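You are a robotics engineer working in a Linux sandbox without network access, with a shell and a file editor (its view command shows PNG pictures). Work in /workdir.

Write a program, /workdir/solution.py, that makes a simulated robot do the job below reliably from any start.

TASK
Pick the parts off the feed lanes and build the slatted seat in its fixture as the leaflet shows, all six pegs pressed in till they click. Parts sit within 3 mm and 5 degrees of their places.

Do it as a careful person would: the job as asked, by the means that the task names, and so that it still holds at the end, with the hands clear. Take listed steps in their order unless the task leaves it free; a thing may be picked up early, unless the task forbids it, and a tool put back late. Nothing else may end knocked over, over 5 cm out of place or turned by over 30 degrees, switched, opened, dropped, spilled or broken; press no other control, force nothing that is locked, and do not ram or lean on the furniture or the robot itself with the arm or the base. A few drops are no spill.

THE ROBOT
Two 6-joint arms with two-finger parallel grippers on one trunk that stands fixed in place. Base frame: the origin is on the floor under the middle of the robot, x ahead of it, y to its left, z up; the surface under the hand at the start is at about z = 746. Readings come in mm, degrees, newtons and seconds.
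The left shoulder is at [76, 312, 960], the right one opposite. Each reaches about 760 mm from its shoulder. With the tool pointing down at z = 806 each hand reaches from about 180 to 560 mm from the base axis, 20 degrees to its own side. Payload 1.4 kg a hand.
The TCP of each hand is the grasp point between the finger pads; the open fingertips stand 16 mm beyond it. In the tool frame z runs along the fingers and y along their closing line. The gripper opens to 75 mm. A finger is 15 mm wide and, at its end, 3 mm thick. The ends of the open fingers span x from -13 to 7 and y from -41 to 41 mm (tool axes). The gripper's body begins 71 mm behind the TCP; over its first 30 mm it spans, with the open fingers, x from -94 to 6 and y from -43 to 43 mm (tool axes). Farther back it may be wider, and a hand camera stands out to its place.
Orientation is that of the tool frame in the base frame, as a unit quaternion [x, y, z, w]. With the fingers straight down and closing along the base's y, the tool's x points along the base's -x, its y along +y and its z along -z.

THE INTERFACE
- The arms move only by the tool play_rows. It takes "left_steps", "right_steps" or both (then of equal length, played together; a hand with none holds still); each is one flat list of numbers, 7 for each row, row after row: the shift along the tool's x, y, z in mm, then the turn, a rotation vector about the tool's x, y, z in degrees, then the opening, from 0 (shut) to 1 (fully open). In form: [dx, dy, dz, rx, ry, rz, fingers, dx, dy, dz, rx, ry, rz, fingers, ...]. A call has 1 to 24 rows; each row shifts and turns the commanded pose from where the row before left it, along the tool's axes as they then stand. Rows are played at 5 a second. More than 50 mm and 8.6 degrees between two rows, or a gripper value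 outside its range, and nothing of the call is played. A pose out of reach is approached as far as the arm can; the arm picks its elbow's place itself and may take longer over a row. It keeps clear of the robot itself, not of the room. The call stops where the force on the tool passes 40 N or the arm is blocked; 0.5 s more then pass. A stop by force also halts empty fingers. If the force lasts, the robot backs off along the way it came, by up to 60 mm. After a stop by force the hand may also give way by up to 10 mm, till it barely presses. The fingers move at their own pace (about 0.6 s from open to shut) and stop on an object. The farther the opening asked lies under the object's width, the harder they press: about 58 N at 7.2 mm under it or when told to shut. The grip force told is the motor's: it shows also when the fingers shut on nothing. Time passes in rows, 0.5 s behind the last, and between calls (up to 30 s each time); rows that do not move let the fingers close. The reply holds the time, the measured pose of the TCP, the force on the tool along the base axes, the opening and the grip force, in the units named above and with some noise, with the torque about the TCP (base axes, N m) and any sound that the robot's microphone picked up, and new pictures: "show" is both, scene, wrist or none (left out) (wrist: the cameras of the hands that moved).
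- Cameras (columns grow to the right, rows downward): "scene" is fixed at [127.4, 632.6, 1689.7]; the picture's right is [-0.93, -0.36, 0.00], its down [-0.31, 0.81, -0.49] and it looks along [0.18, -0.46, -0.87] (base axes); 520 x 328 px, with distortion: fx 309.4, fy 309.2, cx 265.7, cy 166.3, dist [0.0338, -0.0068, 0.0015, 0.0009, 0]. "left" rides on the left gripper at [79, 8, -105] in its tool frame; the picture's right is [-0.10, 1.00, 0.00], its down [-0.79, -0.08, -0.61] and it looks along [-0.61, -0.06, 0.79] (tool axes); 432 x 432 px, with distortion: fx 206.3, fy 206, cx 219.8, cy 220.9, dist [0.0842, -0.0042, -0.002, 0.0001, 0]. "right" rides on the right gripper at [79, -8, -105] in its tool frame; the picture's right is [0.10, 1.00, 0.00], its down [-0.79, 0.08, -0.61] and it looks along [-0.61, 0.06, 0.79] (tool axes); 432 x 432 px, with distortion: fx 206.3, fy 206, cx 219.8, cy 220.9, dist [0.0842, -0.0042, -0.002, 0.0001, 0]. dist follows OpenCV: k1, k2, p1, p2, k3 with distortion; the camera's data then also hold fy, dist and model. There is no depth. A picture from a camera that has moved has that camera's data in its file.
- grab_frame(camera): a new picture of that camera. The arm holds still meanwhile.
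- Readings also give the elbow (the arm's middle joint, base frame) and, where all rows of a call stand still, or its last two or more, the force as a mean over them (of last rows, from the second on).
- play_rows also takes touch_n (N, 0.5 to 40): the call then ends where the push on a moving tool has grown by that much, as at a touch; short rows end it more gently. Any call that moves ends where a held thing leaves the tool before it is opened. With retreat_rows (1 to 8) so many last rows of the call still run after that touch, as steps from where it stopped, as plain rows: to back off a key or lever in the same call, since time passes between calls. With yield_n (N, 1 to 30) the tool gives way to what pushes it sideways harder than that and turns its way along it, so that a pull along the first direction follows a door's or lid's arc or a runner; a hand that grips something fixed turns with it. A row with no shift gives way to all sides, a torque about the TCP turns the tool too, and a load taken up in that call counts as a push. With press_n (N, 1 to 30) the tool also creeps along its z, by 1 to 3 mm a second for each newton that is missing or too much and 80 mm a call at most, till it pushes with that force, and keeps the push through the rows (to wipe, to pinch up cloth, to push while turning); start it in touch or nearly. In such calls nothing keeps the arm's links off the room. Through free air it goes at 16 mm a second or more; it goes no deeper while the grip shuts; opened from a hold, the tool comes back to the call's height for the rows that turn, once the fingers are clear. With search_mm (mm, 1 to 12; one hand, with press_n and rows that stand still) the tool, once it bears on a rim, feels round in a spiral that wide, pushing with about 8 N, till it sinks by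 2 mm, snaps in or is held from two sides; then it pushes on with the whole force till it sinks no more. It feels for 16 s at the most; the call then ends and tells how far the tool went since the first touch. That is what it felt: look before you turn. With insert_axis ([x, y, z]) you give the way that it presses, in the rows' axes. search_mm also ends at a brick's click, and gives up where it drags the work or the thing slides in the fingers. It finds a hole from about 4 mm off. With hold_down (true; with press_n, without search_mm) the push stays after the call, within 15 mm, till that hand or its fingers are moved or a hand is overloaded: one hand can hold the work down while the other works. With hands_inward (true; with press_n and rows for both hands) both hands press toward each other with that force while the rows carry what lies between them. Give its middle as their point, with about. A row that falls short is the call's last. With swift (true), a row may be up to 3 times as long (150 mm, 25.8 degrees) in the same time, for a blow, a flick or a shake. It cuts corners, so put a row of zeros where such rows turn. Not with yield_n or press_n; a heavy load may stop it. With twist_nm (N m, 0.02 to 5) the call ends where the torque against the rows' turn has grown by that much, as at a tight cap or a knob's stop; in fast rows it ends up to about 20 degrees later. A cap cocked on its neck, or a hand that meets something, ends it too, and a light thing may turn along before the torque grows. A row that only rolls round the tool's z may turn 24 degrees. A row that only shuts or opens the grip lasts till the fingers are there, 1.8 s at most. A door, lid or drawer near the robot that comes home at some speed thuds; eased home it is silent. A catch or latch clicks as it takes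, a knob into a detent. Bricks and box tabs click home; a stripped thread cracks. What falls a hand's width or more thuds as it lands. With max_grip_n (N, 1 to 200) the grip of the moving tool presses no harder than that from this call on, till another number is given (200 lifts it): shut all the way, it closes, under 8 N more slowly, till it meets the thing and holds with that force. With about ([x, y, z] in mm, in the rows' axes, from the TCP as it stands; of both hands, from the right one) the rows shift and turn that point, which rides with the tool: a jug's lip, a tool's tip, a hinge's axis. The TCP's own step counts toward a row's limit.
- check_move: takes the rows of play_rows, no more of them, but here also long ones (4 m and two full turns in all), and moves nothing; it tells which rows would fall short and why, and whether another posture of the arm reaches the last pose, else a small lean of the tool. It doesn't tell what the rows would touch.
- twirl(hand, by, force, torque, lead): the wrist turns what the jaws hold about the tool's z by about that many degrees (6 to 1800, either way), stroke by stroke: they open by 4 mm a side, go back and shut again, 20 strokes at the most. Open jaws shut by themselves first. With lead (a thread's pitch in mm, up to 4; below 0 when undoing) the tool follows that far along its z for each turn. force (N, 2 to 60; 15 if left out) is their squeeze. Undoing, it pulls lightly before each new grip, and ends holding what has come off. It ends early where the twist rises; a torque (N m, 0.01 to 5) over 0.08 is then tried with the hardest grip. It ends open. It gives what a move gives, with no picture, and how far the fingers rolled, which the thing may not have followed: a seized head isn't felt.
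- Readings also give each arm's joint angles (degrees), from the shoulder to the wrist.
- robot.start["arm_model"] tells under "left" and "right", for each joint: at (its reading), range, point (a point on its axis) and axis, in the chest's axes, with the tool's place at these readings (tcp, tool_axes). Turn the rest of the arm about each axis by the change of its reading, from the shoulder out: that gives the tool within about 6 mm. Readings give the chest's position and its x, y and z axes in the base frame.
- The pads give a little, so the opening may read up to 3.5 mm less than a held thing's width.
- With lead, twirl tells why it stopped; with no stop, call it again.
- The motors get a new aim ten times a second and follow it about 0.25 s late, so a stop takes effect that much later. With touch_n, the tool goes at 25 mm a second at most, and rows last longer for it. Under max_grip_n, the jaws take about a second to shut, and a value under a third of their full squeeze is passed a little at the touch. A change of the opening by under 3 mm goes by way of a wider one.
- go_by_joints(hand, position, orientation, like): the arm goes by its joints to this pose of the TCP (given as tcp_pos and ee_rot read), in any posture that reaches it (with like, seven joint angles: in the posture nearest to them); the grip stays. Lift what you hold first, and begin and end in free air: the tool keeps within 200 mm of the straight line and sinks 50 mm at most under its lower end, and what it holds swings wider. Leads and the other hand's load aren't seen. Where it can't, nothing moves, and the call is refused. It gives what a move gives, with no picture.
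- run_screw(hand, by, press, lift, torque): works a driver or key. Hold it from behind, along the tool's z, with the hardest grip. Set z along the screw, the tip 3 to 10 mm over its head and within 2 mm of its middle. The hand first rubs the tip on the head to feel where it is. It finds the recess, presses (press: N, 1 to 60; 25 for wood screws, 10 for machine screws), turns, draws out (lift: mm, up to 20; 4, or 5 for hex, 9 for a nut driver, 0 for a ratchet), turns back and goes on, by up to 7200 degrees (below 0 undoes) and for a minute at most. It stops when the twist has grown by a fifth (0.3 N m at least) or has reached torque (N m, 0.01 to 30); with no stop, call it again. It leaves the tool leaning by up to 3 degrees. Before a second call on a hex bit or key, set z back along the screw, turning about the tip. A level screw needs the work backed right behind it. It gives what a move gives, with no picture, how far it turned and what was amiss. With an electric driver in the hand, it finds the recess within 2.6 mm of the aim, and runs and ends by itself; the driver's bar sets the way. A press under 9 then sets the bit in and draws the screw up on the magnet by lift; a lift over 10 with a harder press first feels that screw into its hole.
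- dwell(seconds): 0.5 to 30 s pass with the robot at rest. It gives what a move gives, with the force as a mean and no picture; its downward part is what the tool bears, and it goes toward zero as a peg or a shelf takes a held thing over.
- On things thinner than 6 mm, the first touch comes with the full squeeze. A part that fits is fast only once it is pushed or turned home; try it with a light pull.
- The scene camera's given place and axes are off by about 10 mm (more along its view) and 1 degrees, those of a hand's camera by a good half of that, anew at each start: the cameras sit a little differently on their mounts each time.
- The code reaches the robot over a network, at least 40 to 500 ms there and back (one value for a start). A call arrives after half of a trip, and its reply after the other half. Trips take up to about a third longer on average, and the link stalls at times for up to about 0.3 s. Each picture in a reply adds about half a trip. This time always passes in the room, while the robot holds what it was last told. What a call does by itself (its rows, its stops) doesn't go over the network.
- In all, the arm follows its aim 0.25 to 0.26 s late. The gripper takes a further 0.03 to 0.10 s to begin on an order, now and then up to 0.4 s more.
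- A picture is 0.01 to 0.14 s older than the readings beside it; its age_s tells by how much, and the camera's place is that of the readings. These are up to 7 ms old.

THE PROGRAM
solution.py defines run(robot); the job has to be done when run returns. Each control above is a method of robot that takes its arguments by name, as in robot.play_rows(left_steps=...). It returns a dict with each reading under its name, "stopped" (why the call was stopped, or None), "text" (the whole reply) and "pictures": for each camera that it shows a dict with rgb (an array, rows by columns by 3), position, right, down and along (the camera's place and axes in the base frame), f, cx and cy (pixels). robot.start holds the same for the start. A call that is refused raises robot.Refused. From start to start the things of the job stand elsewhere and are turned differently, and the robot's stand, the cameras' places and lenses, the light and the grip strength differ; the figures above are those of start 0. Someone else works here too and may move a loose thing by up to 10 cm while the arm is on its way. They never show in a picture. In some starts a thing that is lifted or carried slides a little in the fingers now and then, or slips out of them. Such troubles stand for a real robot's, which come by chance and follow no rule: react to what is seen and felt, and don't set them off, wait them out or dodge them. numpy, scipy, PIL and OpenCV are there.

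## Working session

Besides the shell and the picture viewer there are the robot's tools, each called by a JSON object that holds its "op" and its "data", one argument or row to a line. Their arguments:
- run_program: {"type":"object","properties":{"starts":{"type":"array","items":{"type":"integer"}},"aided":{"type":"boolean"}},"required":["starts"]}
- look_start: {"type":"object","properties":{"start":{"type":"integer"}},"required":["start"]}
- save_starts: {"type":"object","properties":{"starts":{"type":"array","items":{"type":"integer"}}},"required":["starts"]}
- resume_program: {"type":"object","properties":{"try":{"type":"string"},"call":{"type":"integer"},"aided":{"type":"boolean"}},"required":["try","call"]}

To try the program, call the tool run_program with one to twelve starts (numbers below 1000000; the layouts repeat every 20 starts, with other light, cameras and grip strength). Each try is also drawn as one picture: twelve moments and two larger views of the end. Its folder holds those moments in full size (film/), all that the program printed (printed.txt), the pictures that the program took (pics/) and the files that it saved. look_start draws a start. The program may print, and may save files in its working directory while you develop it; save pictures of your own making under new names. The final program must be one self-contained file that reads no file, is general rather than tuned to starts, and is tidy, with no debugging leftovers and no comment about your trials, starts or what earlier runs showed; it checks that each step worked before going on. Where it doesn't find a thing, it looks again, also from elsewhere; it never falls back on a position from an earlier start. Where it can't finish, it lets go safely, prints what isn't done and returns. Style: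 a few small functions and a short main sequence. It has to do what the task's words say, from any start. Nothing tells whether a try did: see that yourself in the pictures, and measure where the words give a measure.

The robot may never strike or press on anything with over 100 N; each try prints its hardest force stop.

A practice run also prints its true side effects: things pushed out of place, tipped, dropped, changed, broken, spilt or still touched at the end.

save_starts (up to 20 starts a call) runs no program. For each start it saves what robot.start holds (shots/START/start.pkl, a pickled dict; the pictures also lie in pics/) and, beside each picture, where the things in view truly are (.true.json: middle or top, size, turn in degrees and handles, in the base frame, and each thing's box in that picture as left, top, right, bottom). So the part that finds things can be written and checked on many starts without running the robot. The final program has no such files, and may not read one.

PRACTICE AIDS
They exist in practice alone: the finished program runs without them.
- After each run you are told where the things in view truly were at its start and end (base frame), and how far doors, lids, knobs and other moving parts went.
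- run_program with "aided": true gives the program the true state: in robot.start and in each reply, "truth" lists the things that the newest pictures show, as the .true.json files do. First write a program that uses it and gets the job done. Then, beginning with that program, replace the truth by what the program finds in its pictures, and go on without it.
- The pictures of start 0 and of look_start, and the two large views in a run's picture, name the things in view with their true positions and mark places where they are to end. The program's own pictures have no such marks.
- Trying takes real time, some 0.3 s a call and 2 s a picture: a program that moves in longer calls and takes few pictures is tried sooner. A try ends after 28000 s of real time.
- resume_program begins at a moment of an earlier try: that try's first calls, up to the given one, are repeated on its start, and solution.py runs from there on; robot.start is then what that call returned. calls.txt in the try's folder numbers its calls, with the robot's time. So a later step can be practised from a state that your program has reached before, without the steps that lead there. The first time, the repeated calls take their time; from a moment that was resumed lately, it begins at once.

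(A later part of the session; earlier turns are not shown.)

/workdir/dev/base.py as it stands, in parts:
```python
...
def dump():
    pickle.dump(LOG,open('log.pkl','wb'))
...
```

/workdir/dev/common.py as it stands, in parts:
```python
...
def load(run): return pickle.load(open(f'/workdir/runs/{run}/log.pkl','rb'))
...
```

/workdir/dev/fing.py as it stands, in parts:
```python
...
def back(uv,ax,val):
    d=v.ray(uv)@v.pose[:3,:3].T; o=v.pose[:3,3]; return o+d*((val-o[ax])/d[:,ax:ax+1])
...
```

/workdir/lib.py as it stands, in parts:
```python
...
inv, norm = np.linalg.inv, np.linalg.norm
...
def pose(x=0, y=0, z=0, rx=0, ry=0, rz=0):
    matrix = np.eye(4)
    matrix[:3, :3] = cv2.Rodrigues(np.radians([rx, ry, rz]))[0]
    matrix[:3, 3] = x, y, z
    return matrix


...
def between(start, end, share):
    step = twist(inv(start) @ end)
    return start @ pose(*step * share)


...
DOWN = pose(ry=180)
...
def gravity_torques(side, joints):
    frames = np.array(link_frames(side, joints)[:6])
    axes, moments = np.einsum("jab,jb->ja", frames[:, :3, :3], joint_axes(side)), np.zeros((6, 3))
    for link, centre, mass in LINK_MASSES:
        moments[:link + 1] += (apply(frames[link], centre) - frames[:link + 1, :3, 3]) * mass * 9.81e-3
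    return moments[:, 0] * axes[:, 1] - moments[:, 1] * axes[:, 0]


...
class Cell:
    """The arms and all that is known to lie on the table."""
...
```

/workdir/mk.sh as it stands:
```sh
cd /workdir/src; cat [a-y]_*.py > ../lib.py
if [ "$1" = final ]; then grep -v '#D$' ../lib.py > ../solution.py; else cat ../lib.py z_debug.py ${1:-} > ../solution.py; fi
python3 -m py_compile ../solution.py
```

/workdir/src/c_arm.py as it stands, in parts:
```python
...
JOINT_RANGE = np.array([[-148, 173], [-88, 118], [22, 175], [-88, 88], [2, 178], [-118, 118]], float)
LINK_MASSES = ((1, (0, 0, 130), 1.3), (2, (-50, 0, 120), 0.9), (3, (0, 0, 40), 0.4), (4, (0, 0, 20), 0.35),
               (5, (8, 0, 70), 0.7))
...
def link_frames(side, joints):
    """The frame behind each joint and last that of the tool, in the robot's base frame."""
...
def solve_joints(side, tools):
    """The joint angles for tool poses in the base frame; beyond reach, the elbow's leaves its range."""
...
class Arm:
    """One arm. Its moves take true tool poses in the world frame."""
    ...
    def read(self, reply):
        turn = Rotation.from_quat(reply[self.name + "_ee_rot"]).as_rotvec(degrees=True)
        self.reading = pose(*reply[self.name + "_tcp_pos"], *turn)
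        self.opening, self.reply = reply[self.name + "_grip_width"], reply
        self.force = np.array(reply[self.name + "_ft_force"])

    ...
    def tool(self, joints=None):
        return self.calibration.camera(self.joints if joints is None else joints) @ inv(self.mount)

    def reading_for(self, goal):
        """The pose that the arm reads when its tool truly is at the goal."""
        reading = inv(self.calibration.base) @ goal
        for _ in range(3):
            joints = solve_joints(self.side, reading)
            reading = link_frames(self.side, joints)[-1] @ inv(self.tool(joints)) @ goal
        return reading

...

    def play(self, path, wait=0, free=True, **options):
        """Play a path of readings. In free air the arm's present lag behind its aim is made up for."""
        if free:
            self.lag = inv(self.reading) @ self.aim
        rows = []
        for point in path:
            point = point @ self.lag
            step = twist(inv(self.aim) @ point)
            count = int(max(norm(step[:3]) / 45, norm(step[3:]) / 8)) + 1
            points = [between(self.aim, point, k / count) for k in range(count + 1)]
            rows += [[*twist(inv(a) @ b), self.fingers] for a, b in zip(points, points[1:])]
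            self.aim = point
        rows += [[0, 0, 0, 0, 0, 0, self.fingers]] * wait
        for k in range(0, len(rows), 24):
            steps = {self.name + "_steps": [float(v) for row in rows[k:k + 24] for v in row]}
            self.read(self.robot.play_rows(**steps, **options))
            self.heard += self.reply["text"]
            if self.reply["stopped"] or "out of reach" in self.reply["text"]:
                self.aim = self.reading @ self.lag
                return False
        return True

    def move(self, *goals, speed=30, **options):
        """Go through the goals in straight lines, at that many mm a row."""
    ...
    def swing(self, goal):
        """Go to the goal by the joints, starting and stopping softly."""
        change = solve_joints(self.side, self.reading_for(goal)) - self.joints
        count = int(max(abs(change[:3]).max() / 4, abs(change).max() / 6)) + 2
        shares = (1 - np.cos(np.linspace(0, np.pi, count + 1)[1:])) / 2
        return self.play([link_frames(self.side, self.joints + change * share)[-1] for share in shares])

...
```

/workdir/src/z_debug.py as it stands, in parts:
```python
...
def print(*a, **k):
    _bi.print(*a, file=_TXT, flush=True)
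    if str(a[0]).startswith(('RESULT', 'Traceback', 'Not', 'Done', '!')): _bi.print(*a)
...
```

{"op": "run_program", "data": {
  "starts": [0,1,2],
  "aided": true
}}

```text
start 0: the program ran to its end; ended at 123 s after 134 calls; force stops 0; side effects: none; picture: runs/019_start0/film.png
truly, at the start (base frame, mm): pale seat slat middle [330.0, 528.0, 791.0], turned 0.0 degrees; brown seat slat middle [330.0, 393.0, 791.0], turned 0.0 degrees; pale seat slat middle [330.0, -209.0, 791.0], turned 0.0 degrees; brown seat slat middle [330.0, -344.0, 791.0], turned 0.0 degrees; pale seat slat middle [330.0, 258.0, 791.0], turned 0.0 degrees; square side rail middle [330.0, 317.0, 789.0], turned 0.0 degrees; square side rail middle [330.0, -150.0, 789.0], turned 0.0 degrees; flat cross rail middle [330.0, 457.0, 788.0], turned 0.0 degrees; flat cross rail middle [330.0, -280.0, 788.0], turned 0.0 degrees; brown peg middle [501.0, 176.0, 762.0], turned 150.0 degrees; brown peg middle [569.0, 284.0, 762.0], turned 46.0 degrees; brown peg middle [542.0, 375.0, 762.0], turned 168.0 degrees; brown peg middle [595.0, -173.0, 762.0], turned -25.0 degrees; brown peg middle [542.0, -138.0, 762.0], turned 94.0 degrees; brown peg middle [555.0, -179.0, 762.0], turned -107.0 degrees; leaflet middle [724.0, 50.0, 873.0], turned -90.0 degrees
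truly, at the end (base frame, mm): pale seat slat middle [330.0, 528.0, 791.0], turned 0.0 degrees; brown seat slat middle [330.0, 393.0, 791.0], turned 0.0 degrees; pale seat slat middle [330.0, -209.0, 791.0], turned 0.0 degrees; brown seat slat middle [330.0, -344.0, 791.0], turned 0.0 degrees; pale seat slat middle [330.0, 258.0, 791.0], turned 0.0 degrees; square side rail middle [330.0, 317.0, 789.0], turned 0.0 degrees; square side rail middle [330.0, -150.0, 789.0], turned 0.0 degrees; flat cross rail middle [330.0, 457.0, 788.0], turned 0.0 degrees; flat cross rail middle [330.0, -280.0, 788.0], turned 0.0 degrees; brown peg middle [501.0, 176.0, 762.0], turned 150.0 degrees; brown peg middle [542.0, 375.0, 762.0], turned 168.0 degrees; brown peg middle [595.0, -173.0, 762.0], turned -25.0 degrees; brown peg middle [542.0, -138.0, 762.0], turned 94.0 degrees; brown peg middle [555.0, -179.0, 762.0], turned -107.0 degrees

start 1: the program ran to its end; ended at 129 s after 134 calls; force stops 0; side effects: none; picture: runs/019_start1/film.png
truly, at the start (base frame, mm): pale seat slat middle [380.0, 528.0, 791.0], turned 0.0 degrees; brown seat slat middle [380.0, 393.0, 791.0], turned 0.0 degrees; pale seat slat middle [380.0, -209.0, 791.0], turned 0.0 degrees; brown seat slat middle [380.0, -344.0, 791.0], turned 0.0 degrees; pale seat slat middle [380.0, 258.0, 791.0], turned 0.0 degrees; square side rail middle [380.0, 317.0, 789.0], turned 0.0 degrees; square side rail middle [380.0, -150.0, 789.0], turned 0.0 degrees; flat cross rail middle [380.0, 457.0, 788.0], turned 0.0 degrees; flat cross rail middle [380.0, -280.0, 788.0], turned 0.0 degrees; brown peg middle [624.0, 262.0, 762.0], turned 38.0 degrees; brown peg middle [592.0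, -143.0, 762.0], turned 34.0 degrees; brown peg middle [648.0, 6.0, 762.0], turned -39.0 degrees; brown peg middle [581.0, 251.0, 762.0], turned 68.0 degrees; brown peg middle [547.0, -12.0, 762.0], turned 31.0 degrees; brown peg middle [547.0, 68.0, 762.0], turned -145.0 degrees
truly, at the end (base frame, mm): pale seat slat middle [380.0, 528.0, 791.0], turned 0.0 degrees; brown seat slat middle [380.0, 393.0, 791.0], turned 0.0 degrees; pale seat slat middle [380.0, -209.0, 791.0], turned 0.0 degrees; brown seat slat middle [380.0, -344.0, 791.0], turned 0.0 degrees; pale seat slat middle [380.0, 258.0, 791.0], turned 0.0 degrees; square side rail middle [380.0, 317.0, 789.0], turned 0.0 degrees; square side rail middle [380.0, -150.0, 789.0], turned 0.0 degrees; flat cross rail middle [380.0, 457.0, 788.0], turned 0.0 degrees; flat cross rail middle [380.0, -280.0, 788.0], turned 0.0 degrees; brown peg middle [624.0, 262.0, 762.0], turned 38.0 degrees; brown peg middle [592.0, -143.0, 762.0], turned 34.0 degrees; brown peg middle [648.0, 6.0, 762.0], turned -39.0 degrees; brown peg middle [581.0, 251.0, 762.0], turned 68.0 degrees; brown peg middle [547.0, -12.0, 762.0], turned 31.0 degrees; brown peg middle [547.0, 68.0, 762.0], turned -145.0 degrees

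start 2: the program ran to its end; ended at 123 s after 134 calls; force stops 0; side effects: none; picture: runs/019_start2/film.png
truly, at the start (base frame, mm): pale seat slat middle [330.0, 528.0, 791.0], turned 0.0 degrees; brown seat slat middle [330.0, 393.0, 791.0], turned 0.0 degrees; pale seat slat middle [330.0, -209.0, 791.0], turned 0.0 degrees; brown seat slat middle [330.0, -344.0, 791.0], turned 0.0 degrees; pale seat slat middle [330.0, 258.0, 791.0], turned 0.0 degrees; square side rail middle [330.0, 317.0, 789.0], turned 0.0 degrees; square side rail middle [330.0, -150.0, 789.0], turned 0.0 degrees; flat cross rail middle [330.0, 457.0, 788.0], turned 0.0 degrees; flat cross rail middle [330.0, -280.0, 788.0], turned 0.0 degrees; brown peg middle [548.0, 291.0, 762.0], turned 142.0 degrees; brown peg middle [650.0, 336.0, 762.0], turned 101.0 degrees; brown peg middle [568.0, -124.0, 762.0], turned -171.0 degrees; brown peg middle [500.0, 14.0, 762.0], turned -154.0 degrees; brown peg middle [560.0, -247.0, 762.0], turned -26.0 degrees; brown peg middle [539.0, 231.0, 762.0], turned 46.0 degrees; leaflet middle [723.0, -9.0, 873.0], turned -91.0 degrees
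truly, at the end (base frame, mm): pale seat slat middle [330.0, 528.0, 791.0], turned 0.0 degrees; brown seat slat middle [330.0, 393.0, 791.0], turned 0.0 degrees; pale seat slat middle [330.0, -209.0, 791.0], turned 0.0 degrees; brown seat slat middle [330.0, -344.0, 791.0], turned 0.0 degrees; pale seat slat middle [330.0, 258.0, 791.0], turned 0.0 degrees; square side rail middle [330.0, 317.0, 789.0], turned 0.0 degrees; square side rail middle [330.0, -150.0, 789.0], turned 0.0 degrees; flat cross rail middle [330.0, 457.0, 788.0], turned 0.0 degrees; flat cross rail middle [330.0, -280.0, 788.0], turned 0.0 degrees; brown peg middle [548.0, 291.0, 762.0], turned 142.0 degrees; brown peg middle [650.0, 336.0, 762.0], turned 101.0 degrees; brown peg middle [500.0, 14.0, 762.0], turned -154.0 degrees; brown peg middle [539.0, 231.0, 762.0], turned 46.0 degrees
```

```bash
cd /workdir; cut -c1-110 /tmp/top.log | grep -v "^MiB\|^$\|PID" | head -40
```

```text
%Cpu(s):  4.7 us,  4.7 sy,  0.0 ni, 74.4 id,  0.0 wa,  0.0 hi,  2.3 si, 14.0 st 
    1 root      10 -10   66500  13976  10020 S   9.8   0.3   0:52.58 process_api
  445 agent     20   0    6100   5132   3764 S   4.9   0.1   0:00.34 bash
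    2 root      20   0       0      0      0 S   0.0   0.0   0:00.00 kthreadd
    3 root      20   0       0      0      0 S   0.0   0.0   0:00.00 pool_workqueue_release
--
%Cpu(s):  0.2 us,  0.3 sy,  0.0 ni, 99.2 id,  0.0 wa,  0.0 hi,  0.0 si,  0.3 st 
  440 root      20   0   28932  23368   5704 S   0.7   0.6   1:20.86 python3.13
 3734 root      20   0       0      0      0 I   0.3   0.0   0:13.67 kdamond.0
    1 root      10 -10   65776  13324  10020 S   0.3   0.3   0:52.62 process_api
   15 root      20   0       0      0      0 I   0.1   0.0   0:00.98 rcu_preempt
--
%Cpu(s):  0.3 us,  0.2 sy,  0.0 ni, 99.2 id,  0.0 wa,  0.0 hi,  0.0 si,  0.3 st 
  440 root      20   0   28932  23368   5704 S   0.6   0.6   1:20.95 python3.13
 3734 root      20   0       0      0      0 I   0.3   0.0   0:13.72 kdamond.0
    1 root      10 -10   65776  13324  10020 S   0.3   0.3   0:52.66 process_api
    2 root      20   0       0      0      0 S   0.0   0.0   0:00.00 kthreadd
--
%Cpu(s):  9.3 us,  2.3 sy,  0.0 ni, 86.3 id,  0.1 wa,  0.0 hi,  0.1 si,  1.9 st 
 4566 agent     20   0  423876 102144  54232 S   6.9   2.5   0:01.03 python3.13
 4576 agent     20   0  423880 102256  54328 S   5.7   2.5   0:00.86 python3.13
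 4580 agent     20   0  423876 102300  54380 S   5.3   2.5   0:00.80 python3.13
 4561 agent     20   0   18552  14704   8748 S   1.1   0.4   0:00.16 python3.13
--
%Cpu(s):  2.2 us,  1.4 sy,  0.0 ni, 92.7 id,  0.0 wa,  0.0 hi,  0.1 si,  3.5 st 
 4561 agent     20   0   18552  14740   8748 S   1.3   0.4   0:00.35 python3.13
 4577 agent     20   0   18552  14752   8768 S   1.3   0.4   0:00.30 python3.13
 4573 agent     20   0   18552  14740   8784 S   1.0   0.4   0:00.24 python3.13
    1 root      10 -10   69224  15804  10020 S   0.9   0.4   0:52.95 process_api
--
%Cpu(s):  2.3 us,  1.4 sy,  0.0 ni, 90.9 id,  0.0 wa,  0.0 hi,  0.1 si,  5.3 st 
 4577 agent     20   0   18552  14756   8768 S   1.2   0.4   0:00.48 python3.13
 4561 agent     20   0   18552  14748   8748 S   1.1   0.4   0:00.52 python3.13
 4573 agent     20   0   18552  14768   8784 S   1.1   0.4   0:00.40 python3.13
    1 root      10 -10   69224  15820  10020 S   1.0   0.4   0:53.10 process_api
--
%Cpu(s):  2.1 us,  1.5 sy,  0.0 ni, 89.7 id,  0.0 wa,  0.0 hi,  0.1 si,  6.5 st 
 4573 agent     20   0   18552  14772   8784 S   1.4   0.4   0:00.61 python3.13
 4577 agent     20   0   18552  14756   8768 S   1.3   0.4   0:00.67 python3.13
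 4561 agent     20   0   18552  14748   8748 S   1.2   0.4   0:00.70 python3.13
```

```bash
cd /workdir; cat > dev/fric.py <<'EOF'
import pickle, sys, numpy as np
sys.path.insert(0,'/workdir')
import lib
from PIL import Image, ImageDraw
np.set_printoptions(suppress=True, linewidth=200, precision=2)
for s in (0,1,2):
    out=pickle.load(open(f'/workdir/runs/019_start{s}/fric.pkl','rb'))
    segs=[];
    for o in out:
        if o[1]=='start': segs.append([])
        else: segs[-1].append(o)
    for seg in segs:
        a=np.array([o[2] for o in seg]); q=np.array([o[3] for o in seg])
        res=[]
        for j in range(6):
            best=None
            for d in np.arange(0,1.6,0.02):
                e=(a-q)[:,j]
                for sag in np.arange(e.mean()-0.5,e.mean()+0.5,0.02):
                    pred=np.clip(q[:-1,j],a[1:,j]-sag-d,a[1:,j]-sag+d)
                    r=np.sqrt(np.mean((pred-q[1:,j])**2))
                    if best is None or r<best[0]: best=(r,d,sag)
            res.append(best)
        res=np.array(res)
        print(s,seg[0][0][0],'d',res[:,1],'sag',res[:,2],'rms',res[:,0], 'tq',lib.gravity_torques(1 if seg[0][0]=='left' else -1,q[0])[1:5])
    if s==0:
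        seg=segs[1]
        for o0,o in zip(seg,seg[1:14]): print(o[1], 'da',o[2]-o0[2],'dq',o[3]-o0[3],'e',o[2]-o[3])
EOF
python3 dev/fric.py
```

```text
0 r d [0.26 0.32 0.3  0.26 0.28 0.28] sag [ 0.03  0.16 -0.24  0.03  0.07 -0.16] rms [0.12 0.11 0.13 0.16 0.13 0.18] tq [ 6.46  4.62 -0.06  0.01]
0 r d [0.16 0.82 0.9  0.32 0.24 0.22] sag [ 0.01 -0.13 -0.22 -0.09  0.08 -0.02] rms [0.13 0.19 0.52 0.41 0.2  0.15] tq [11.73  5.34  0.68 -0.07]
0 l d [0.18 0.38 0.34 0.18 0.32 0.22] sag [ 0.02  0.07 -0.11  0.05 -0.01  0.03] rms [0.12 0.08 0.12 0.17 0.11 0.11] tq [ 6.34  4.62 -0.05  0.02]
0 l d [0.16 0.7  0.44 0.28 0.16 0.2 ] sag [ 0.01 -0.12 -0.67  0.35  0.    0.11] rms [0.1  0.24 0.58 0.37 0.13 0.12] tq [11.77  5.32  0.65 -0.07]
step da [-1.18  0.18 -2.18  0.01  1.8  -0.47] dq [-0.75 -0.14  0.14 -1.35  1.59 -0.37] e [-0.21 -0.11 -0.53 -0.1   0.5  -0.18]
wait da [0. 0. 0. 0. 0. 0.] dq [-0.03  0.08 -0.26  0.18 -0.01 -0.02] e [-0.18 -0.19 -0.27 -0.28  0.52 -0.15]
step da [0.01 0.05 0.67 0.46 1.02 0.24] dq [ 0.   -0.04  0.1   0.2   1.18  0.06] e [-0.17 -0.1   0.31 -0.02  0.36  0.03]
step da [ 0.02 -0.09  0.27 -0.02 -0.59  0.17] dq [ 0.12  0.25 -0.8   0.9  -0.16  0.21] e [-0.27 -0.43  1.38 -0.93 -0.07 -0.02]
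step da [-0.36  0.27  0.04 -0.91 -0.    0.93] dq [-0.37 -0.1   0.52 -0.93  0.    0.52] e [-0.25 -0.07  0.89 -0.92 -0.07  0.4 ]
step da [ 0.47 -0.02 -0.09  2.1   0.17 -0.97] dq [ 0.32 -0.11  0.11  1.22  0.14 -0.29] e [-0.1   0.02  0.69 -0.04 -0.04 -0.28]
step da [-0.58  0.01 -1.31  0.01 -1.4   2.47] dq [-0.39  0.23 -1.16  0.39 -1.14  2.13] e [-0.28 -0.2   0.54 -0.41 -0.3   0.06]
wait da [0. 0. 0. 0. 0. 0.] dq [ 0.02  0.03  0.05 -0.05  0.09 -0.12] e [-0.31 -0.23  0.49 -0.36 -0.39  0.18]
step da [ 0.66 -1.03  0.53 -1.46  0.58 -0.36] dq [ 0.22 -0.35  0.24 -0.96 -0.11  0.02] e [ 0.13 -0.91  0.77 -0.85  0.29 -0.19]
step da [ 0.38 -0.24  1.05  1.38 -1.06 -0.14] dq [ 0.45 -0.14 -0.22  1.52 -0.37 -0.04] e [ 0.06 -1.01  2.04 -1.   -0.4  -0.29]
step da [-0.12  0.17 -0.25  0.99 -0.78 -0.58] dq [ 0.03 -0.26  1.02  0.53 -0.65 -0.38] e [-0.1  -0.59  0.78 -0.53 -0.53 -0.5 ]
step da [ 0.31 -0.08  0.16 -0.91 -0.04 -1.08] dq [ 0.03 -0.36  0.3  -0.76 -0.52 -1.23] e [ 0.19 -0.31  0.64 -0.68 -0.05 -0.35]
step da [-0.36 -0.05 -0.12 -0.22 -0.53  1.46] dq [-0.28 -0.06  0.29 -0.71 -0.54  0.78] e [ 0.1  -0.3   0.24 -0.2  -0.03  0.34]
1 r d [0.16 0.32 0.28 0.28 0.26 0.16] sag [ 0.1  -0.08  0.09 -0.08  0.1   0.07] rms [0.09 0.12 0.15 0.13 0.1  0.12] tq [ 6.38  4.62 -0.06  0.02]
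1 r d [0.16 0.22 0.4  0.28 0.32 0.2 ] sag [ 0.02 -0.14 -0.01  0.04  0.08 -0.  ] rms [0.08 0.25 0.6  0.4  0.15 0.14] tq [11.63  5.37  0.69 -0.07]
1 l d [0.18 0.32 0.32 0.22 0.24 0.2 ] sag [-0.04 -0.12 -0.06 -0.02 -0.04  0.05] rms [0.12 0.1  0.11 0.15 0.11 0.13] tq [ 6.46  4.62 -0.06  0.02]
1 l d [0.16 0.34 0.44 0.36 0.26 0.22] sag [-0.11  0.02 -0.15  0.17 -0.11 -0.02] rms [0.09 0.23 0.66 0.4  0.15 0.13] tq [11.71  5.34  0.66 -0.07]
2 r d [0.16 0.32 0.3  0.22 0.22 0.28] sag [ 0.04 -0.04 -0.   -0.01  0.01  0.05] rms [0.09 0.1  0.13 0.16 0.13 0.13] tq [ 6.51  4.62 -0.06  0.02]
2 r d [0.16 0.58 0.64 0.26 0.24 0.22] sag [-0.06  0.15 -0.49  0.09  0.04  0.05] rms [0.09 0.17 0.4  0.29 0.16 0.11] tq [11.61  5.37  0.68 -0.07]
2 l d [0.18 0.42 0.34 0.18 0.24 0.24] sag [-0.05 -0.02 -0.05 -0.04  0.03  0.02] rms [0.13 0.13 0.13 0.09 0.09 0.17] tq [ 6.35  4.64 -0.04  0.02]
2 l d [0.18 0.4  0.22 0.2  0.2  0.26] sag [-0.09 -0.11 -0.1  -0.05  0.02 -0.11] rms [0.09 0.19 0.46 0.31 0.13 0.12] tq [11.79  5.32  0.65 -0.07]
```

```bash
cd /workdir; cp -r src src_bak2; python3 - <<'EOF'
import re
p='src/c_arm.py'; s=open(p).read()
s=s.replace("""LINK_MASSES =""","""DEAD_BAND = np.array([0.15, 0.3, 0.27, 0.22, 0.22, 0.2])
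LINK_MASSES =""",1)
s=s.replace('''    def play(self, path, wait=0, free=True, **options):
        """Play a path of readings. In free air the arm's present lag behind its aim is made up for."""
        if free:
            self.lag = inv(self.reading) @ self.aim
''','''    def lag_after(self, path):
        """How far the arm will trail its aim at the path's end: as now, but for the friction of joints that turn back."""
        before, last = solve_joints(self.side, np.array([self.reading, *path][-2:]))
        lag = solve_joints(self.side, self.aim) - self.joints
        lag -= 2 * np.clip(lag, -DEAD_BAND, DEAD_BAND) * (lag * (last - before) < 0)
        return inv(link_frames(self.side, last)[-1]) @ link_frames(self.side, last + lag)[-1]

    def play(self, path, wait=0, free=True, **options):
        """Play a path of readings. In free air the arm's lag behind its aim is made up for."""
        if free:
            self.lag = self.lag_after(path)
''')
open(p,'w').write(s)
EOF
cat > src/x_fric.txt <<'EOF'
def _main(robot):
    cell = Cell(robot)
    rng = np.random.default_rng(1)
    new = Arm.lag_after
    old = lambda self, path: inv(self.reading) @ self.aim
    for arm in cell.arms:
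        for centre in (pose(330, 200 * arm.side, 930) @ DOWN, pose(590, 100 * arm.side, 900) @ DOWN @ pose(ry=-30)):
            arm.swing(centre)
            for name, f, slow in (('old', old, 0), ('new', new, 0), ('oldslow', old, 1), ('newslow', new, 1)):
                Arm.lag_after = f
                res = []
                for k in range(5):
                    goal = pose(*rng.normal(size=3) * [3, 3, 10]) @ centre
                    res.append([])
                    for i in range(3):
                        d = norm((arm.tool() - goal)[:3, 3])
                        arm.move(goal, speed=max(d / 3.5, 0.01) if slow else 30)
                        res[-1].append(norm((arm.tool() - goal)[:3, 3]))
                print('RESULT', arm.name, int(centre[0, 3]), name, np.mean(res, 0), np.max(res, 0))
        arm.swing(pose(270, 400 * arm.side, 970) @ DOWN)
EOF
sh mk.sh x_fric.txt
```

```text
(no output)
```

{"op": "run_program", "data": {
  "starts": [3],
  "aided": true
}}

```text
start 3: the program ran to its end; ended at 320 s after 246 calls; force stops 0; side effects: none; picture: runs/020_start3/film.png
truly, at the start (base frame, mm): pale seat slat middle [330.0, 528.0, 791.0], turned 0.0 degrees; brown seat slat middle [330.0, 393.0, 791.0], turned 0.0 degrees; pale seat slat middle [330.0, -209.0, 791.0], turned 0.0 degrees; brown seat slat middle [330.0, -344.0, 791.0], turned 0.0 degrees; pale seat slat middle [330.0, 258.0, 791.0], turned 0.0 degrees; square side rail middle [330.0, 317.0, 789.0], turned 0.0 degrees; square side rail middle [330.0, -150.0, 789.0], turned 0.0 degrees; flat cross rail middle [330.0, 457.0, 788.0], turned 0.0 degrees; flat cross rail middle [330.0, -280.0, 788.0], turned 0.0 degrees; brown peg middle [499.0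, 185.0, 762.0], turned 14.0 degrees; brown peg middle [566.0, 227.0, 762.0], turned 108.0 degrees; brown peg middle [571.0, 270.0, 762.0], turned -169.0 degrees; brown peg middle [600.0, -28.0, 762.0], turned 146.0 degrees; brown peg middle [491.0, 97.0, 762.0], turned 177.0 degrees; brown peg middle [597.0, 40.0, 762.0], turned -22.0 degrees; leaflet middle [724.0, 50.0, 873.0], turned -90.0 degrees
truly, at the end (base frame, mm): pale seat slat middle [330.0, 528.0, 791.0], turned 0.0 degrees; brown seat slat middle [330.0, 393.0, 791.0], turned 0.0 degrees; pale seat slat middle [330.0, -209.0, 791.0], turned 0.0 degrees; brown seat slat middle [330.0, -344.0, 791.0], turned 0.0 degrees; pale seat slat middle [330.0, 258.0, 791.0], turned 0.0 degrees; square side rail middle [330.0, 317.0, 789.0], turned 0.0 degrees; square side rail middle [330.0, -150.0, 789.0], turned 0.0 degrees; flat cross rail middle [330.0, 457.0, 788.0], turned 0.0 degrees; flat cross rail middle [330.0, -280.0, 788.0], turned 0.0 degrees; brown peg middle [499.0, 185.0, 762.0], turned 14.0 degrees; brown peg middle [600.0, -28.0, 762.0], turned 146.0 degrees; brown peg middle [491.0, 97.0, 762.0], turned 177.0 degrees; brown peg middle [597.0, 40.0, 762.0], turned -22.0 degrees
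RESULT right 330 old [1.89 0.69 0.78] [3.39 1.33 1.32]
RESULT right 330 new [0.92 0.73 0.8 ] [1.41 1.27 1.2 ]
RESULT right 330 oldslow [2.17 0.93 0.93] [2.51 1.24 1.4 ]
RESULT right 330 newslow [1.32 1.31 0.62] [1.97 2.02 1.55]
RESULT right 590 old [3.48 2.34 1.32] [6.39 3.45 2.11]
RESULT right 590 new [3.9  2.36 3.81] [6.67 6.15 6.16]
RESULT right 590 oldslow [4.68 2.46 2.78] [6.51 4.85 5.33]
RESULT right 590 newslow [2.04 1.87 2.05] [2.82 4.85 5.44]
RESULT left 330 old [2.29 1.42 1.18] [3.78 1.95 1.61]
RESULT left 330 new [1.37 1.21 1.  ] [2.59 2.12 1.43]
RESULT left 330 oldslow [2.59 1.13 1.64] [4.55 2.52 2.82]
RESULT left 330 newslow [1.42 1.16 0.92] [2.14 2.1  1.43]
RESULT left 590 old [3.93 2.76 2.84] [6.6  6.39 7.24]
RESULT left 590 new [4.74 3.23 3.39] [9.58 6.96 7.04]
RESULT left 590 oldslow [2.97 1.74 1.38] [4.8  4.67 3.32]
RESULT left 590 newslow [3.28 2.71 1.45] [5.99 6.59 2.65]
```

```bash
cd /workdir; cat > src/x_fric.txt <<'EOF'
def _main(robot):
    cell = Cell(robot)
    rng = np.random.default_rng(int(abs(robot.start['left_tcp_pos'][0]) * 10))
    out = []
    for arm in cell.arms[1:]:
        centre = pose(590, 100 * arm.side, 900) @ DOWN @ pose(ry=-30)
        arm.swing(centre)
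        rec = lambda tag: out.append((tag, arm.aim, arm.reading, np.array(arm.reply[arm.name + '_joint angles'])[[0, 1, 3, 4, 5, 6]], arm.force))
        rec('swung')
        arm.lag = np.eye(4)
        for k in range(60):
            goal = pose(*rng.normal(size=3) * [3, 3, 8]) @ centre
            n = (1, 4, 8)[k % 3]
            a = arm.aim
            arm.play([between(a, goal, (i + 1) / n) for i in range(n)], free=False)
            rec(f'step{n}')
            if k % 2 == 0:
                arm.play([], wait=1, free=False)
                rec('wait')
    _pk.dump(out, open('fric.pkl', 'wb'))
EOF
sh mk.sh x_fric.txt
```

```text
(no output)
```

{"op": "run_program", "data": {
  "starts": [4],
  "aided": true
}}

```text
start 4: the program ran to its end; ended at 121 s after 91 calls; force stops 0; side effects: none; picture: runs/021_start4/film.png
truly, at the start (base frame, mm): pale seat slat middle [330.0, 528.0, 791.0], turned 0.0 degrees; brown seat slat middle [330.0, 393.0, 791.0], turned 0.0 degrees; pale seat slat middle [330.0, -209.0, 791.0], turned 0.0 degrees; brown seat slat middle [330.0, -344.0, 791.0], turned 0.0 degrees; pale seat slat middle [330.0, 258.0, 791.0], turned 0.0 degrees; square side rail middle [330.0, 317.0, 789.0], turned 0.0 degrees; square side rail middle [330.0, -150.0, 789.0], turned 0.0 degrees; flat cross rail middle [330.0, 457.0, 788.0], turned 0.0 degrees; flat cross rail middle [330.0, -280.0, 788.0], turned 0.0 degrees; brown peg middle [498.0, 108.0, 762.0], turned 108.0 degrees; brown peg middle [608.0, 371.0, 762.0], turned 26.0 degrees; brown peg middle [497.0, -5.0, 762.0], turned 164.0 degrees; brown peg middle [673.0, 198.0, 762.0], turned -70.0 degrees; brown peg middle [497.0, 69.0, 762.0], turned 106.0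 degrees
truly, at the end (base frame, mm): pale seat slat middle [330.0, 528.0, 791.0], turned 0.0 degrees; brown seat slat middle [330.0, 393.0, 791.0], turned 0.0 degrees; pale seat slat middle [330.0, -209.0, 791.0], turned 0.0 degrees; brown seat slat middle [330.0, -344.0, 791.0], turned 0.0 degrees; pale seat slat middle [330.0, 258.0, 791.0], turned 0.0 degrees; square side rail middle [330.0, 317.0, 789.0], turned 0.0 degrees; square side rail middle [330.0, -150.0, 789.0], turned 0.0 degrees; flat cross rail middle [330.0, 457.0, 788.0], turned 0.0 degrees; flat cross rail middle [330.0, -280.0, 788.0], turned 0.0 degrees; brown peg middle [498.0, 108.0, 762.0], turned 108.0 degrees; brown peg middle [608.0, 371.0, 762.0], turned 26.0 degrees; brown peg middle [497.0, -5.0, 762.0], turned 164.0 degrees; brown peg middle [673.0, 198.0, 762.0], turned -70.0 degrees; brown peg middle [497.0, 69.0, 762.0], turned 106.0 degrees; leaflet middle [707.0, -45.0, 873.0], turned -89.0 degrees
```

```bash
cd /workdir; cat > dev/fric.py <<'EOF'
import pickle, sys, numpy as np
sys.path.insert(0,'/workdir')
from lib import *
np.set_printoptions(suppress=True, linewidth=200, precision=2)
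out=pickle.load(open(f'/workdir/runs/021_start4/fric.pkl','rb'))
for o0,o in zip(out,out[1:40]):
    a0,a=solve_joints(1,o0[1]),solve_joints(1,o[1])
    print(o[0].ljust(6),'dA',(o[1]-o0[1])[:3,3].round(1),'dP',(o[2]-o0[2])[:3,3].round(1),'lag',(o[1]-o[2])[:3,3].round(1),'da',(a-a0)[:4],'dq',(o[3]-o0[3])[:4],'e',(a-o[3])[:4].round(1))
print(np.std([o[3]-solve_joints(1,o[2]) for o in out],0),np.mean([o[3]-solve_joints(1,o[2]) for o in out],0))
EOF
python3 dev/fric.py
```

```text
step1  dA [-1.3  4.9 -8.5] dP [  0.9   4.3 -10.5] lag [ 1.2  1.4 -1.1] da [-0.48 -0.05  1.74 -0.86] dq [-0.4 -0.2  2.6 -2. ] e [-0.2  0.6 -0.9  0.4]
wait   dA [0. 0. 0.] dP [0.  0.2 0. ] lag [ 1.2  1.2 -1.1] da [0. 0. 0. 0.] dq [-0.1  0.   0.   0. ] e [-0.1  0.6 -0.9  0.4]
step4  dA [ 2.2 -2.7 15.9] dP [ 2.1 -1.7 15.7] lag [ 1.2  0.3 -1. ] da [ 0.18  2.4  -8.14  5.78] dq [ 0.2  1.7 -6.7  4.9] e [-0.1  1.3 -2.4  1.3]
step8  dA [  1.5   2.4 -15.3] dP [  2.9   2.2 -14.2] lag [-0.2  0.5 -2.1] da [-0.3  -0.82  5.07 -4.3 ] dq [-0.4  0.   3.2 -3.3] e [ 0.   0.5 -0.5  0.3]
wait   dA [0. 0. 0.] dP [-0.3  0.1 -1. ] lag [ 0.1  0.4 -1.1] da [0. 0. 0. 0.] dq [0.  0.1 0.1 0. ] e [ 0.   0.4 -0.6  0.3]
step1  dA [-3.1 -7.2 -1.5] dP [-1.6 -4.  -1.4] lag [-1.4 -2.9 -1.2] da [ 0.85 -0.06  0.44 -0.23] dq [ 0.5  0.   0.3 -0.3] e [ 0.4  0.4 -0.5  0.4]
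step4  dA [-2.5  0.   9.6] dP [-3.3 -0.8  2.8] lag [-0.6 -2.   5.6] da [ 0.1  -0.61 -1.04  1.67] dq [ 0.2  0.  -0.9  1.5] e [ 0.3 -0.3 -0.6  0.5]
wait   dA [0. 0. 0.] dP [0.1 0.  0.1] lag [-0.7 -2.   5.5] da [0. 0. 0. 0.] dq [0. 0. 0. 0.] e [ 0.3 -0.3 -0.6  0.5]
step8  dA [ -1.5   3.4 -18.1] dP [ -2.5   1.7 -16.6] lag [ 0.3 -0.4  4. ] da [-0.27 -1.71  7.31 -5.65] dq [-0.1 -1.6  6.9 -5.3] e [ 0.1 -0.4 -0.2  0.2]
step1  dA [1.2 0.5 9. ] dP [ 1.7 -0.3 10.6] lag [-0.2  0.4  2.4] da [-0.1   0.51 -3.    2.47] dq [ 0.   0.1 -2.6  2.1] e [-0.   0.  -0.6  0.6]
wait   dA [0. 0. 0.] dP [ 0.1 -0.1  0.3] lag [-0.3  0.5  2.1] da [0. 0. 0. 0.] dq [0. 0. 0. 0.] e [-0.   0.  -0.6  0.6]
step4  dA [-6.9 -0.3 -2.7] dP [-7.2  0.8 -4.4] lag [ 0.  -0.5  3.8] da [ 0.32 -2.46  5.14 -2.63] dq [ 0.2 -2.   4.6 -2.2] e [ 0.1 -0.4 -0.1  0.1]
step8  dA [ 4.3 -0.1  2. ] dP [ 5.  -0.8  7.3] lag [-0.7  0.2 -1.5] da [-0.17  1.54 -3.29  1.72] dq [-0.1  0.7 -2.7  1.2] e [ 0.   0.4 -0.7  0.7]
wait   dA [0. 0. 0.] dP [ 0.  -0.1  0.2] lag [-0.7  0.3 -1.7] da [0. 0. 0. 0.] dq [0. 0. 0. 0.] e [ 0.   0.4 -0.7  0.7]
step1  dA [ 4.4 -1.2  1.9] dP [ 4.  -1.1  1.5] lag [-0.3  0.2 -1.3] da [-0.06  1.96 -4.08  2.11] dq [ 0.   2.  -4.2  2.3] e [-0.   0.4 -0.5  0.5]
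step4  dA [-3.1 -3.  -1.8] dP [-3.2 -1.  -6.1] lag [-0.2 -1.9  3. ] da [ 0.44 -0.76  1.81 -0.98] dq [ 0.2 -0.1  1.4 -0.6] e [ 0.2 -0.3 -0.1  0.1]
wait   dA [0. 0. 0.] dP [-0.1  0.   0.2] lag [-0.1 -1.9  2.8] da [0. 0. 0. 0.] dq [0. 0. 0. 0.] e [ 0.2 -0.3 -0.1  0.1]
step8  dA [-0.7  5.7  0.3] dP [-1.5  3.3 -1.6] lag [0.8 0.6 4.7] da [-0.55 -1.2   2.17 -1.07] dq [-0.3 -1.1  2.3 -1.2] e [-0.  -0.4 -0.2  0.2]
step1  dA [4.6 2.6 7.1] dP [ 6.1  1.4 15.1] lag [-0.8  1.8 -3.3] da [-0.46  1.56 -4.51  2.87] dq [-0.3  0.6 -4.1  2.4] e [-0.2  0.6 -0.7  0.7]
wait   dA [0. 0. 0.] dP [0.1 0.  0.2] lag [-0.9  1.8 -3.5] da [0. 0. 0. 0.] dq [ 0.  -0.1  0.   0. ] e [-0.2  0.7 -0.7  0.7]
step4  dA [-1.8 -8.1 -2.5] dP [-1.6 -5.5 -3.3] lag [-1.1 -0.7 -2.7] da [ 0.89  0.61 -0.6   0.14] dq [ 0.5  0.7 -0.7  0.3] e [ 0.2  0.6 -0.6  0.5]
step8  dA [-1.  -0.8 10.3] dP [-2.3 -0.4  3.9] lag [ 0.2 -1.1  3.7] da [ 0.12  0.32 -2.95  2.66] dq [ 0.2  0.5 -1.9  2.1] e [ 0.1  0.4 -1.6  1.1]
wait   dA [0. 0. 0.] dP [0. 0. 0.] lag [ 0.2 -1.1  3.7] da [0. 0. 0. 0.] dq [0. 0. 0. 0.] e [ 0.1  0.4 -1.6  1.1]
step1  dA [-0.3  0.8  2.1] dP [0.1 0.1 2.9] lag [-0.2 -0.4  2.9] da [-0.07 -0.15 -0.19  0.33] dq [ 0.   0.  -0.5  0.4] e [ 0.   0.3 -1.3  1. ]
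step4  dA [ 2.3  0.7 -6.3] dP [ 1.7 -0.1 -1. ] lag [ 0.4  0.4 -2.5] da [-0.17  0.44  0.63 -1.1 ] dq [-0.1  0.3 -0.4 -0.2] e [-0.   0.4 -0.3  0.1]
wait   dA [0. 0. 0.] dP [0.1 0.  0.1] lag [ 0.3  0.4 -2.6] da [0. 0. 0. 0.] dq [0. 0. 0. 0.] e [-0.   0.4 -0.3  0.1]
step8  dA [-1.4  2.2 -2.1] dP [-2.1  2.3 -8.1] lag [1.  0.3 3.4] da [-0.17 -1.15  2.65 -1.53] dq [-0.1 -0.5  2.6 -1.5] e [-0.1 -0.2 -0.2  0.1]
step1  dA [ 2.1  2.3 -7.5] dP [ 0.9  1.7 -6.7] lag [2.2 0.9 2.6] da [-0.32  0.13  1.48 -1.67] dq [-0.2 -0.4  2.2 -2. ] e [-0.2  0.3 -0.9  0.4]
wait   dA [0. 0. 0.] dP [ 0.   0.  -0.1] lag [2.2 0.9 2.7] da [0. 0. 0. 0.] dq [0.  0.1 0.  0. ] e [-0.2  0.2 -0.9  0.4]
step4  dA [-6.5  4.9  0.4] dP [-5.5  5.  -0.2] lag [1.2 0.8 3.3] da [-0.23 -3.21  5.85 -2.68] dq [-0.2 -3.   5.5 -2.6] e [-0.2 -0.  -0.6  0.3]
step8  dA [ 4.6 -4.4 16.6] dP [ 5.3 -3.5 21.9] lag [ 0.4 -0.  -2. ] da [ 0.26  3.16 -9.66  6.54] dq [ 0.1  2.1 -8.7  5.9] e [-0.1  1.  -1.5  1. ]
wait   dA [0. 0. 0.] dP [0.  0.  0.2] lag [ 0.4 -0.  -2.2] da [0. 0. 0. 0.] dq [0. 0. 0. 0.] e [-0.1  1.  -1.5  1. ]
step1  dA [  1.5  -2.1 -13. ] dP [  1.9  -2.2 -10.6] lag [ 0.1  0.1 -4.6] da [ 0.15  0.31  2.4  -2.69] dq [ 0.1  0.4  1.8 -2.3] e [-0.   1.  -0.9  0.6]
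step4  dA [ 1.  -1.4  8.5] dP [ 1.  -0.6  4.7] lag [ 0.  -0.8 -0.8] da [ 0.1   1.24 -4.28  3.06] dq [ 0.   1.3 -3.7  2.7] e [ 0.1  0.9 -1.5  0.9]
wait   dA [0. 0. 0.] dP [0.1 0.1 0.3] lag [-0.1 -0.9 -1.1] da [0. 0. 0. 0.] dq [ 0.   0.   0.  -0.1] e [ 0.1  0.9 -1.5  1. ]
step8  dA [ -2.5   2.9 -10.7] dP [ -3.2   2.9 -16.5] lag [ 0.6 -0.9  4.6] da [-0.19 -2.22  6.63 -4.44] dq [-0.2 -1.2  5.8 -3.8] e [ 0.1 -0.1 -0.7  0.4]
step1  dA [ 3.   2.4 -1.4] dP [1.6 1.5 0.6] lag [2.  0.  2.7] da [-0.37  0.74 -1.06  0.26] dq [-0.1  0.2 -0.4  0.1] e [-0.2  0.4 -1.3  0.6]
wait   dA [0. 0. 0.] dP [ 0.8 -0.6  1.6] lag [1.2 0.6 1.1] da [0. 0. 0. 0.] dq [ 0.   0.  -0.3  0. ] e [-0.2  0.4 -1.   0.6]
step4  dA [-2.6 -5.3  0.1] dP [-0.9 -2.7  0.1] lag [-0.5 -2.   1.1] da [ 0.65 -0.12  0.18  0.05] dq [ 0.3 -0.1  0.1  0. ] e [ 0.2  0.4 -1.   0.6]
[0.04 0.11 0.21 0.15 0.06 0.06] [ 0.01 -0.05  0.07 -0.02  0.   -0.  ]
```

```bash
cd /workdir; cat > dev/fric.py <<'EOF'
import pickle, sys, numpy as np
sys.path.insert(0,'/workdir')
from lib import *
from scipy.optimize import least_squares
np.set_printoptions(suppress=True, linewidth=200, precision=2)
def fitd(side, aims, reads, tags):
    A=np.array([solve_joints(side,a) for a in aims])
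    def res(d):
        s=np.zeros(6); r=[]
        for k in range(1,len(A)):
            s=np.clip(s+A[k]-A[k-1],-d,d)
            r.append((link_frames(side,A[k]-s)[-1]-reads[k])[:3,3]-(link_frames(side,A[k])[-1]-aims[k])[:3,3])
        r=np.array(r); return (r-r[3:].mean(0))[3:], r[3:].mean(0)
    f=least_squares(lambda d:np.r_[res(d)[0].ravel(),(d-0.25)*8],np.full(6,0.25))
    r,m=res(f.x)
    print('d',f.x,'rms',r.std(0),'raw',res(np.zeros(6))[0].std(0),'mean',m, 'fixed', res(np.array([.17,.35,.3,.24,.24,.22]))[0].std(0))
    return r
out=pickle.load(open(f'/workdir/runs/021_start4/fric.pkl','rb'))
r=fitd(1,[o[1] for o in out],[o[2] for o in out],None)
tags=np.array([o[0] for o in out][4:])
for t in set(tags): print(t,r[tags==t].std(0))
for s in (0,1,2):
    out=pickle.load(open(f'/workdir/runs/019_start{s}/fric.pkl','rb'))
    segs=[];
    for o in out:
        if o[1]=='start': segs.append([])
        else: segs[-1].append(o)
    for seg in segs:
        side=1 if seg[0][0]=='left' else -1
        fitd(side,[link_frames(side,o[2])[-1] for o in seg],[link_frames(side,o[3])[-1] for o in seg],None)
EOF
python3 dev/fric.py
```

```text
d [0.17 0.32 0.25 0.25 0.34 0.41] rms [0.81 0.76 2.14] raw [1.02 1.23 3.06] mean [ 0.72 -0.53  1.62] fixed [0.84 0.79 2.16]
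step1 [0.9  0.83 2.8 ]
step8 [0.83 0.59 2.06]
wait [0.77 0.72 2.09]
step4 [0.75 0.9  1.31]
d [0.26 0.29 0.21 0.25 0.33 0.31] rms [0.9  0.64 0.57] raw [1.44 1.38 1.68] mean [ 1.11 -0.06  0.23] fixed [1.02 0.8  0.76]
d [0.19 0.25 0.31 0.16 0.15 0.25] rms [0.97 1.34 1.6 ] raw [0.9  1.65 2.28] mean [0.7  0.43 1.09] fixed [1.04 1.35 1.55]
d [0.22 0.37 0.29 0.18 0.3  0.3 ] rms [0.8  0.59 0.58] raw [1.27 1.11 1.38] mean [ 0.24 -0.41  0.07] fixed [0.84 0.58 0.61]
d [0.14 0.32 0.27 0.22 0.24 0.27] rms [0.75 0.89 1.44] raw [1.27 1.58 3.15] mean [ 0.32 -0.34  1.65] fixed [0.83 0.93 1.58]
d [0.15 0.25 0.19 0.21 0.26 0.23] rms [0.61 0.49 0.44] raw [1.06 0.85 1.54] mean [0.04 0.26 0.26] fixed [0.93 0.53 0.86]
d [0.18 0.19 0.34 0.02 0.2  0.35] rms [0.73 0.84 2.68] raw [0.87 1.61 2.97] mean [0.23 0.26 1.31] fixed [0.94 1.03 3.13]
d [0.23 0.22 0.18 0.14 0.28 0.3 ] rms [0.62 0.8  0.68] raw [1.05 1.21 1.1 ] mean [ 0.28 -0.19  0.58] fixed [0.87 0.81 0.79]
d [0.16 0.49 0.06 0.07 0.28 0.24] rms [1.04 0.86 1.35] raw [1.33 1.73 2.93] mean [0.36 0.68 2.25] fixed [1.35 0.99 1.94]
d [0.2  0.25 0.24 0.15 0.2  0.23] rms [0.54 0.5  0.56] raw [1.24 0.86 1.65] mean [0.03 0.25 0.32] fixed [0.75 0.56 0.83]
d [0.24 0.25 0.33 0.26 0.35 0.4 ] rms [0.88 1.02 1.77] raw [1.15 1.57 2.8 ] mean [ 0.95 -0.33  1.11] fixed [0.9  1.04 1.76]
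d [0.2  0.31 0.28 0.19 0.15 0.29] rms [0.61 0.66 0.4 ] raw [1.27 1.12 1.13] mean [0.68 0.23 0.06] fixed [0.64 0.71 0.41]
d [0.15 0.41 0.21 0.19 0.18 0.28] rms [0.72 0.77 1.56] raw [1.39 1.4  3.41] mean [0.74 0.6  1.14] fixed [0.75 0.91 1.78]
```

```bash
cd /workdir; cp src_bak2/c_arm.py src/c_arm.py; cat > src/x_fric.txt <<'EOF'
def _main(robot):
    cell = Cell(robot)
    rng = np.random.default_rng(1)
    D = np.array([0.17, 0.35, 0.3, 0.24, 0.24, 0.22])
    arm = cell.arms[1]
    for centre in (pose(590, 100 * arm.side, 900) @ DOWN @ pose(ry=-30), pose(330, 200 * arm.side, 930) @ DOWN):
        arm.swing(centre)
        for name, pat in (('a', (3, 3, 1.6, 0.8, 0.3, 0)), ('b', (4, 4, 2.6, 1.6, 0.8, 0.3, 0)), ('dither', (3, -2.3, 1.8, -1.4, 1.0, -0.7, 0.3, 0)), ('dither2', (2.5, 2.5, -1.8, -1.8, 1.2, 1.2, -0.7, -0.7, 0))):
            res = []
            for k in range(5):
                goal = pose(*rng.normal(size=3) * [3, 3, 10]) @ centre
                res.append([])
                q = solve_joints(arm.side, arm.reading_for(goal))
                for i in range(3):
                    arm.play([link_frames(arm.side, q - D * p)[-1] for p in pat])
                    res[-1].append(norm((arm.tool() - goal)[:3, 3]))
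            print('RESULT', arm.name, int(centre[0, 3]), name, np.mean(res, 0), np.max(res, 0))
EOF
sh mk.sh x_fric.txt
```

```text
(no output)
```

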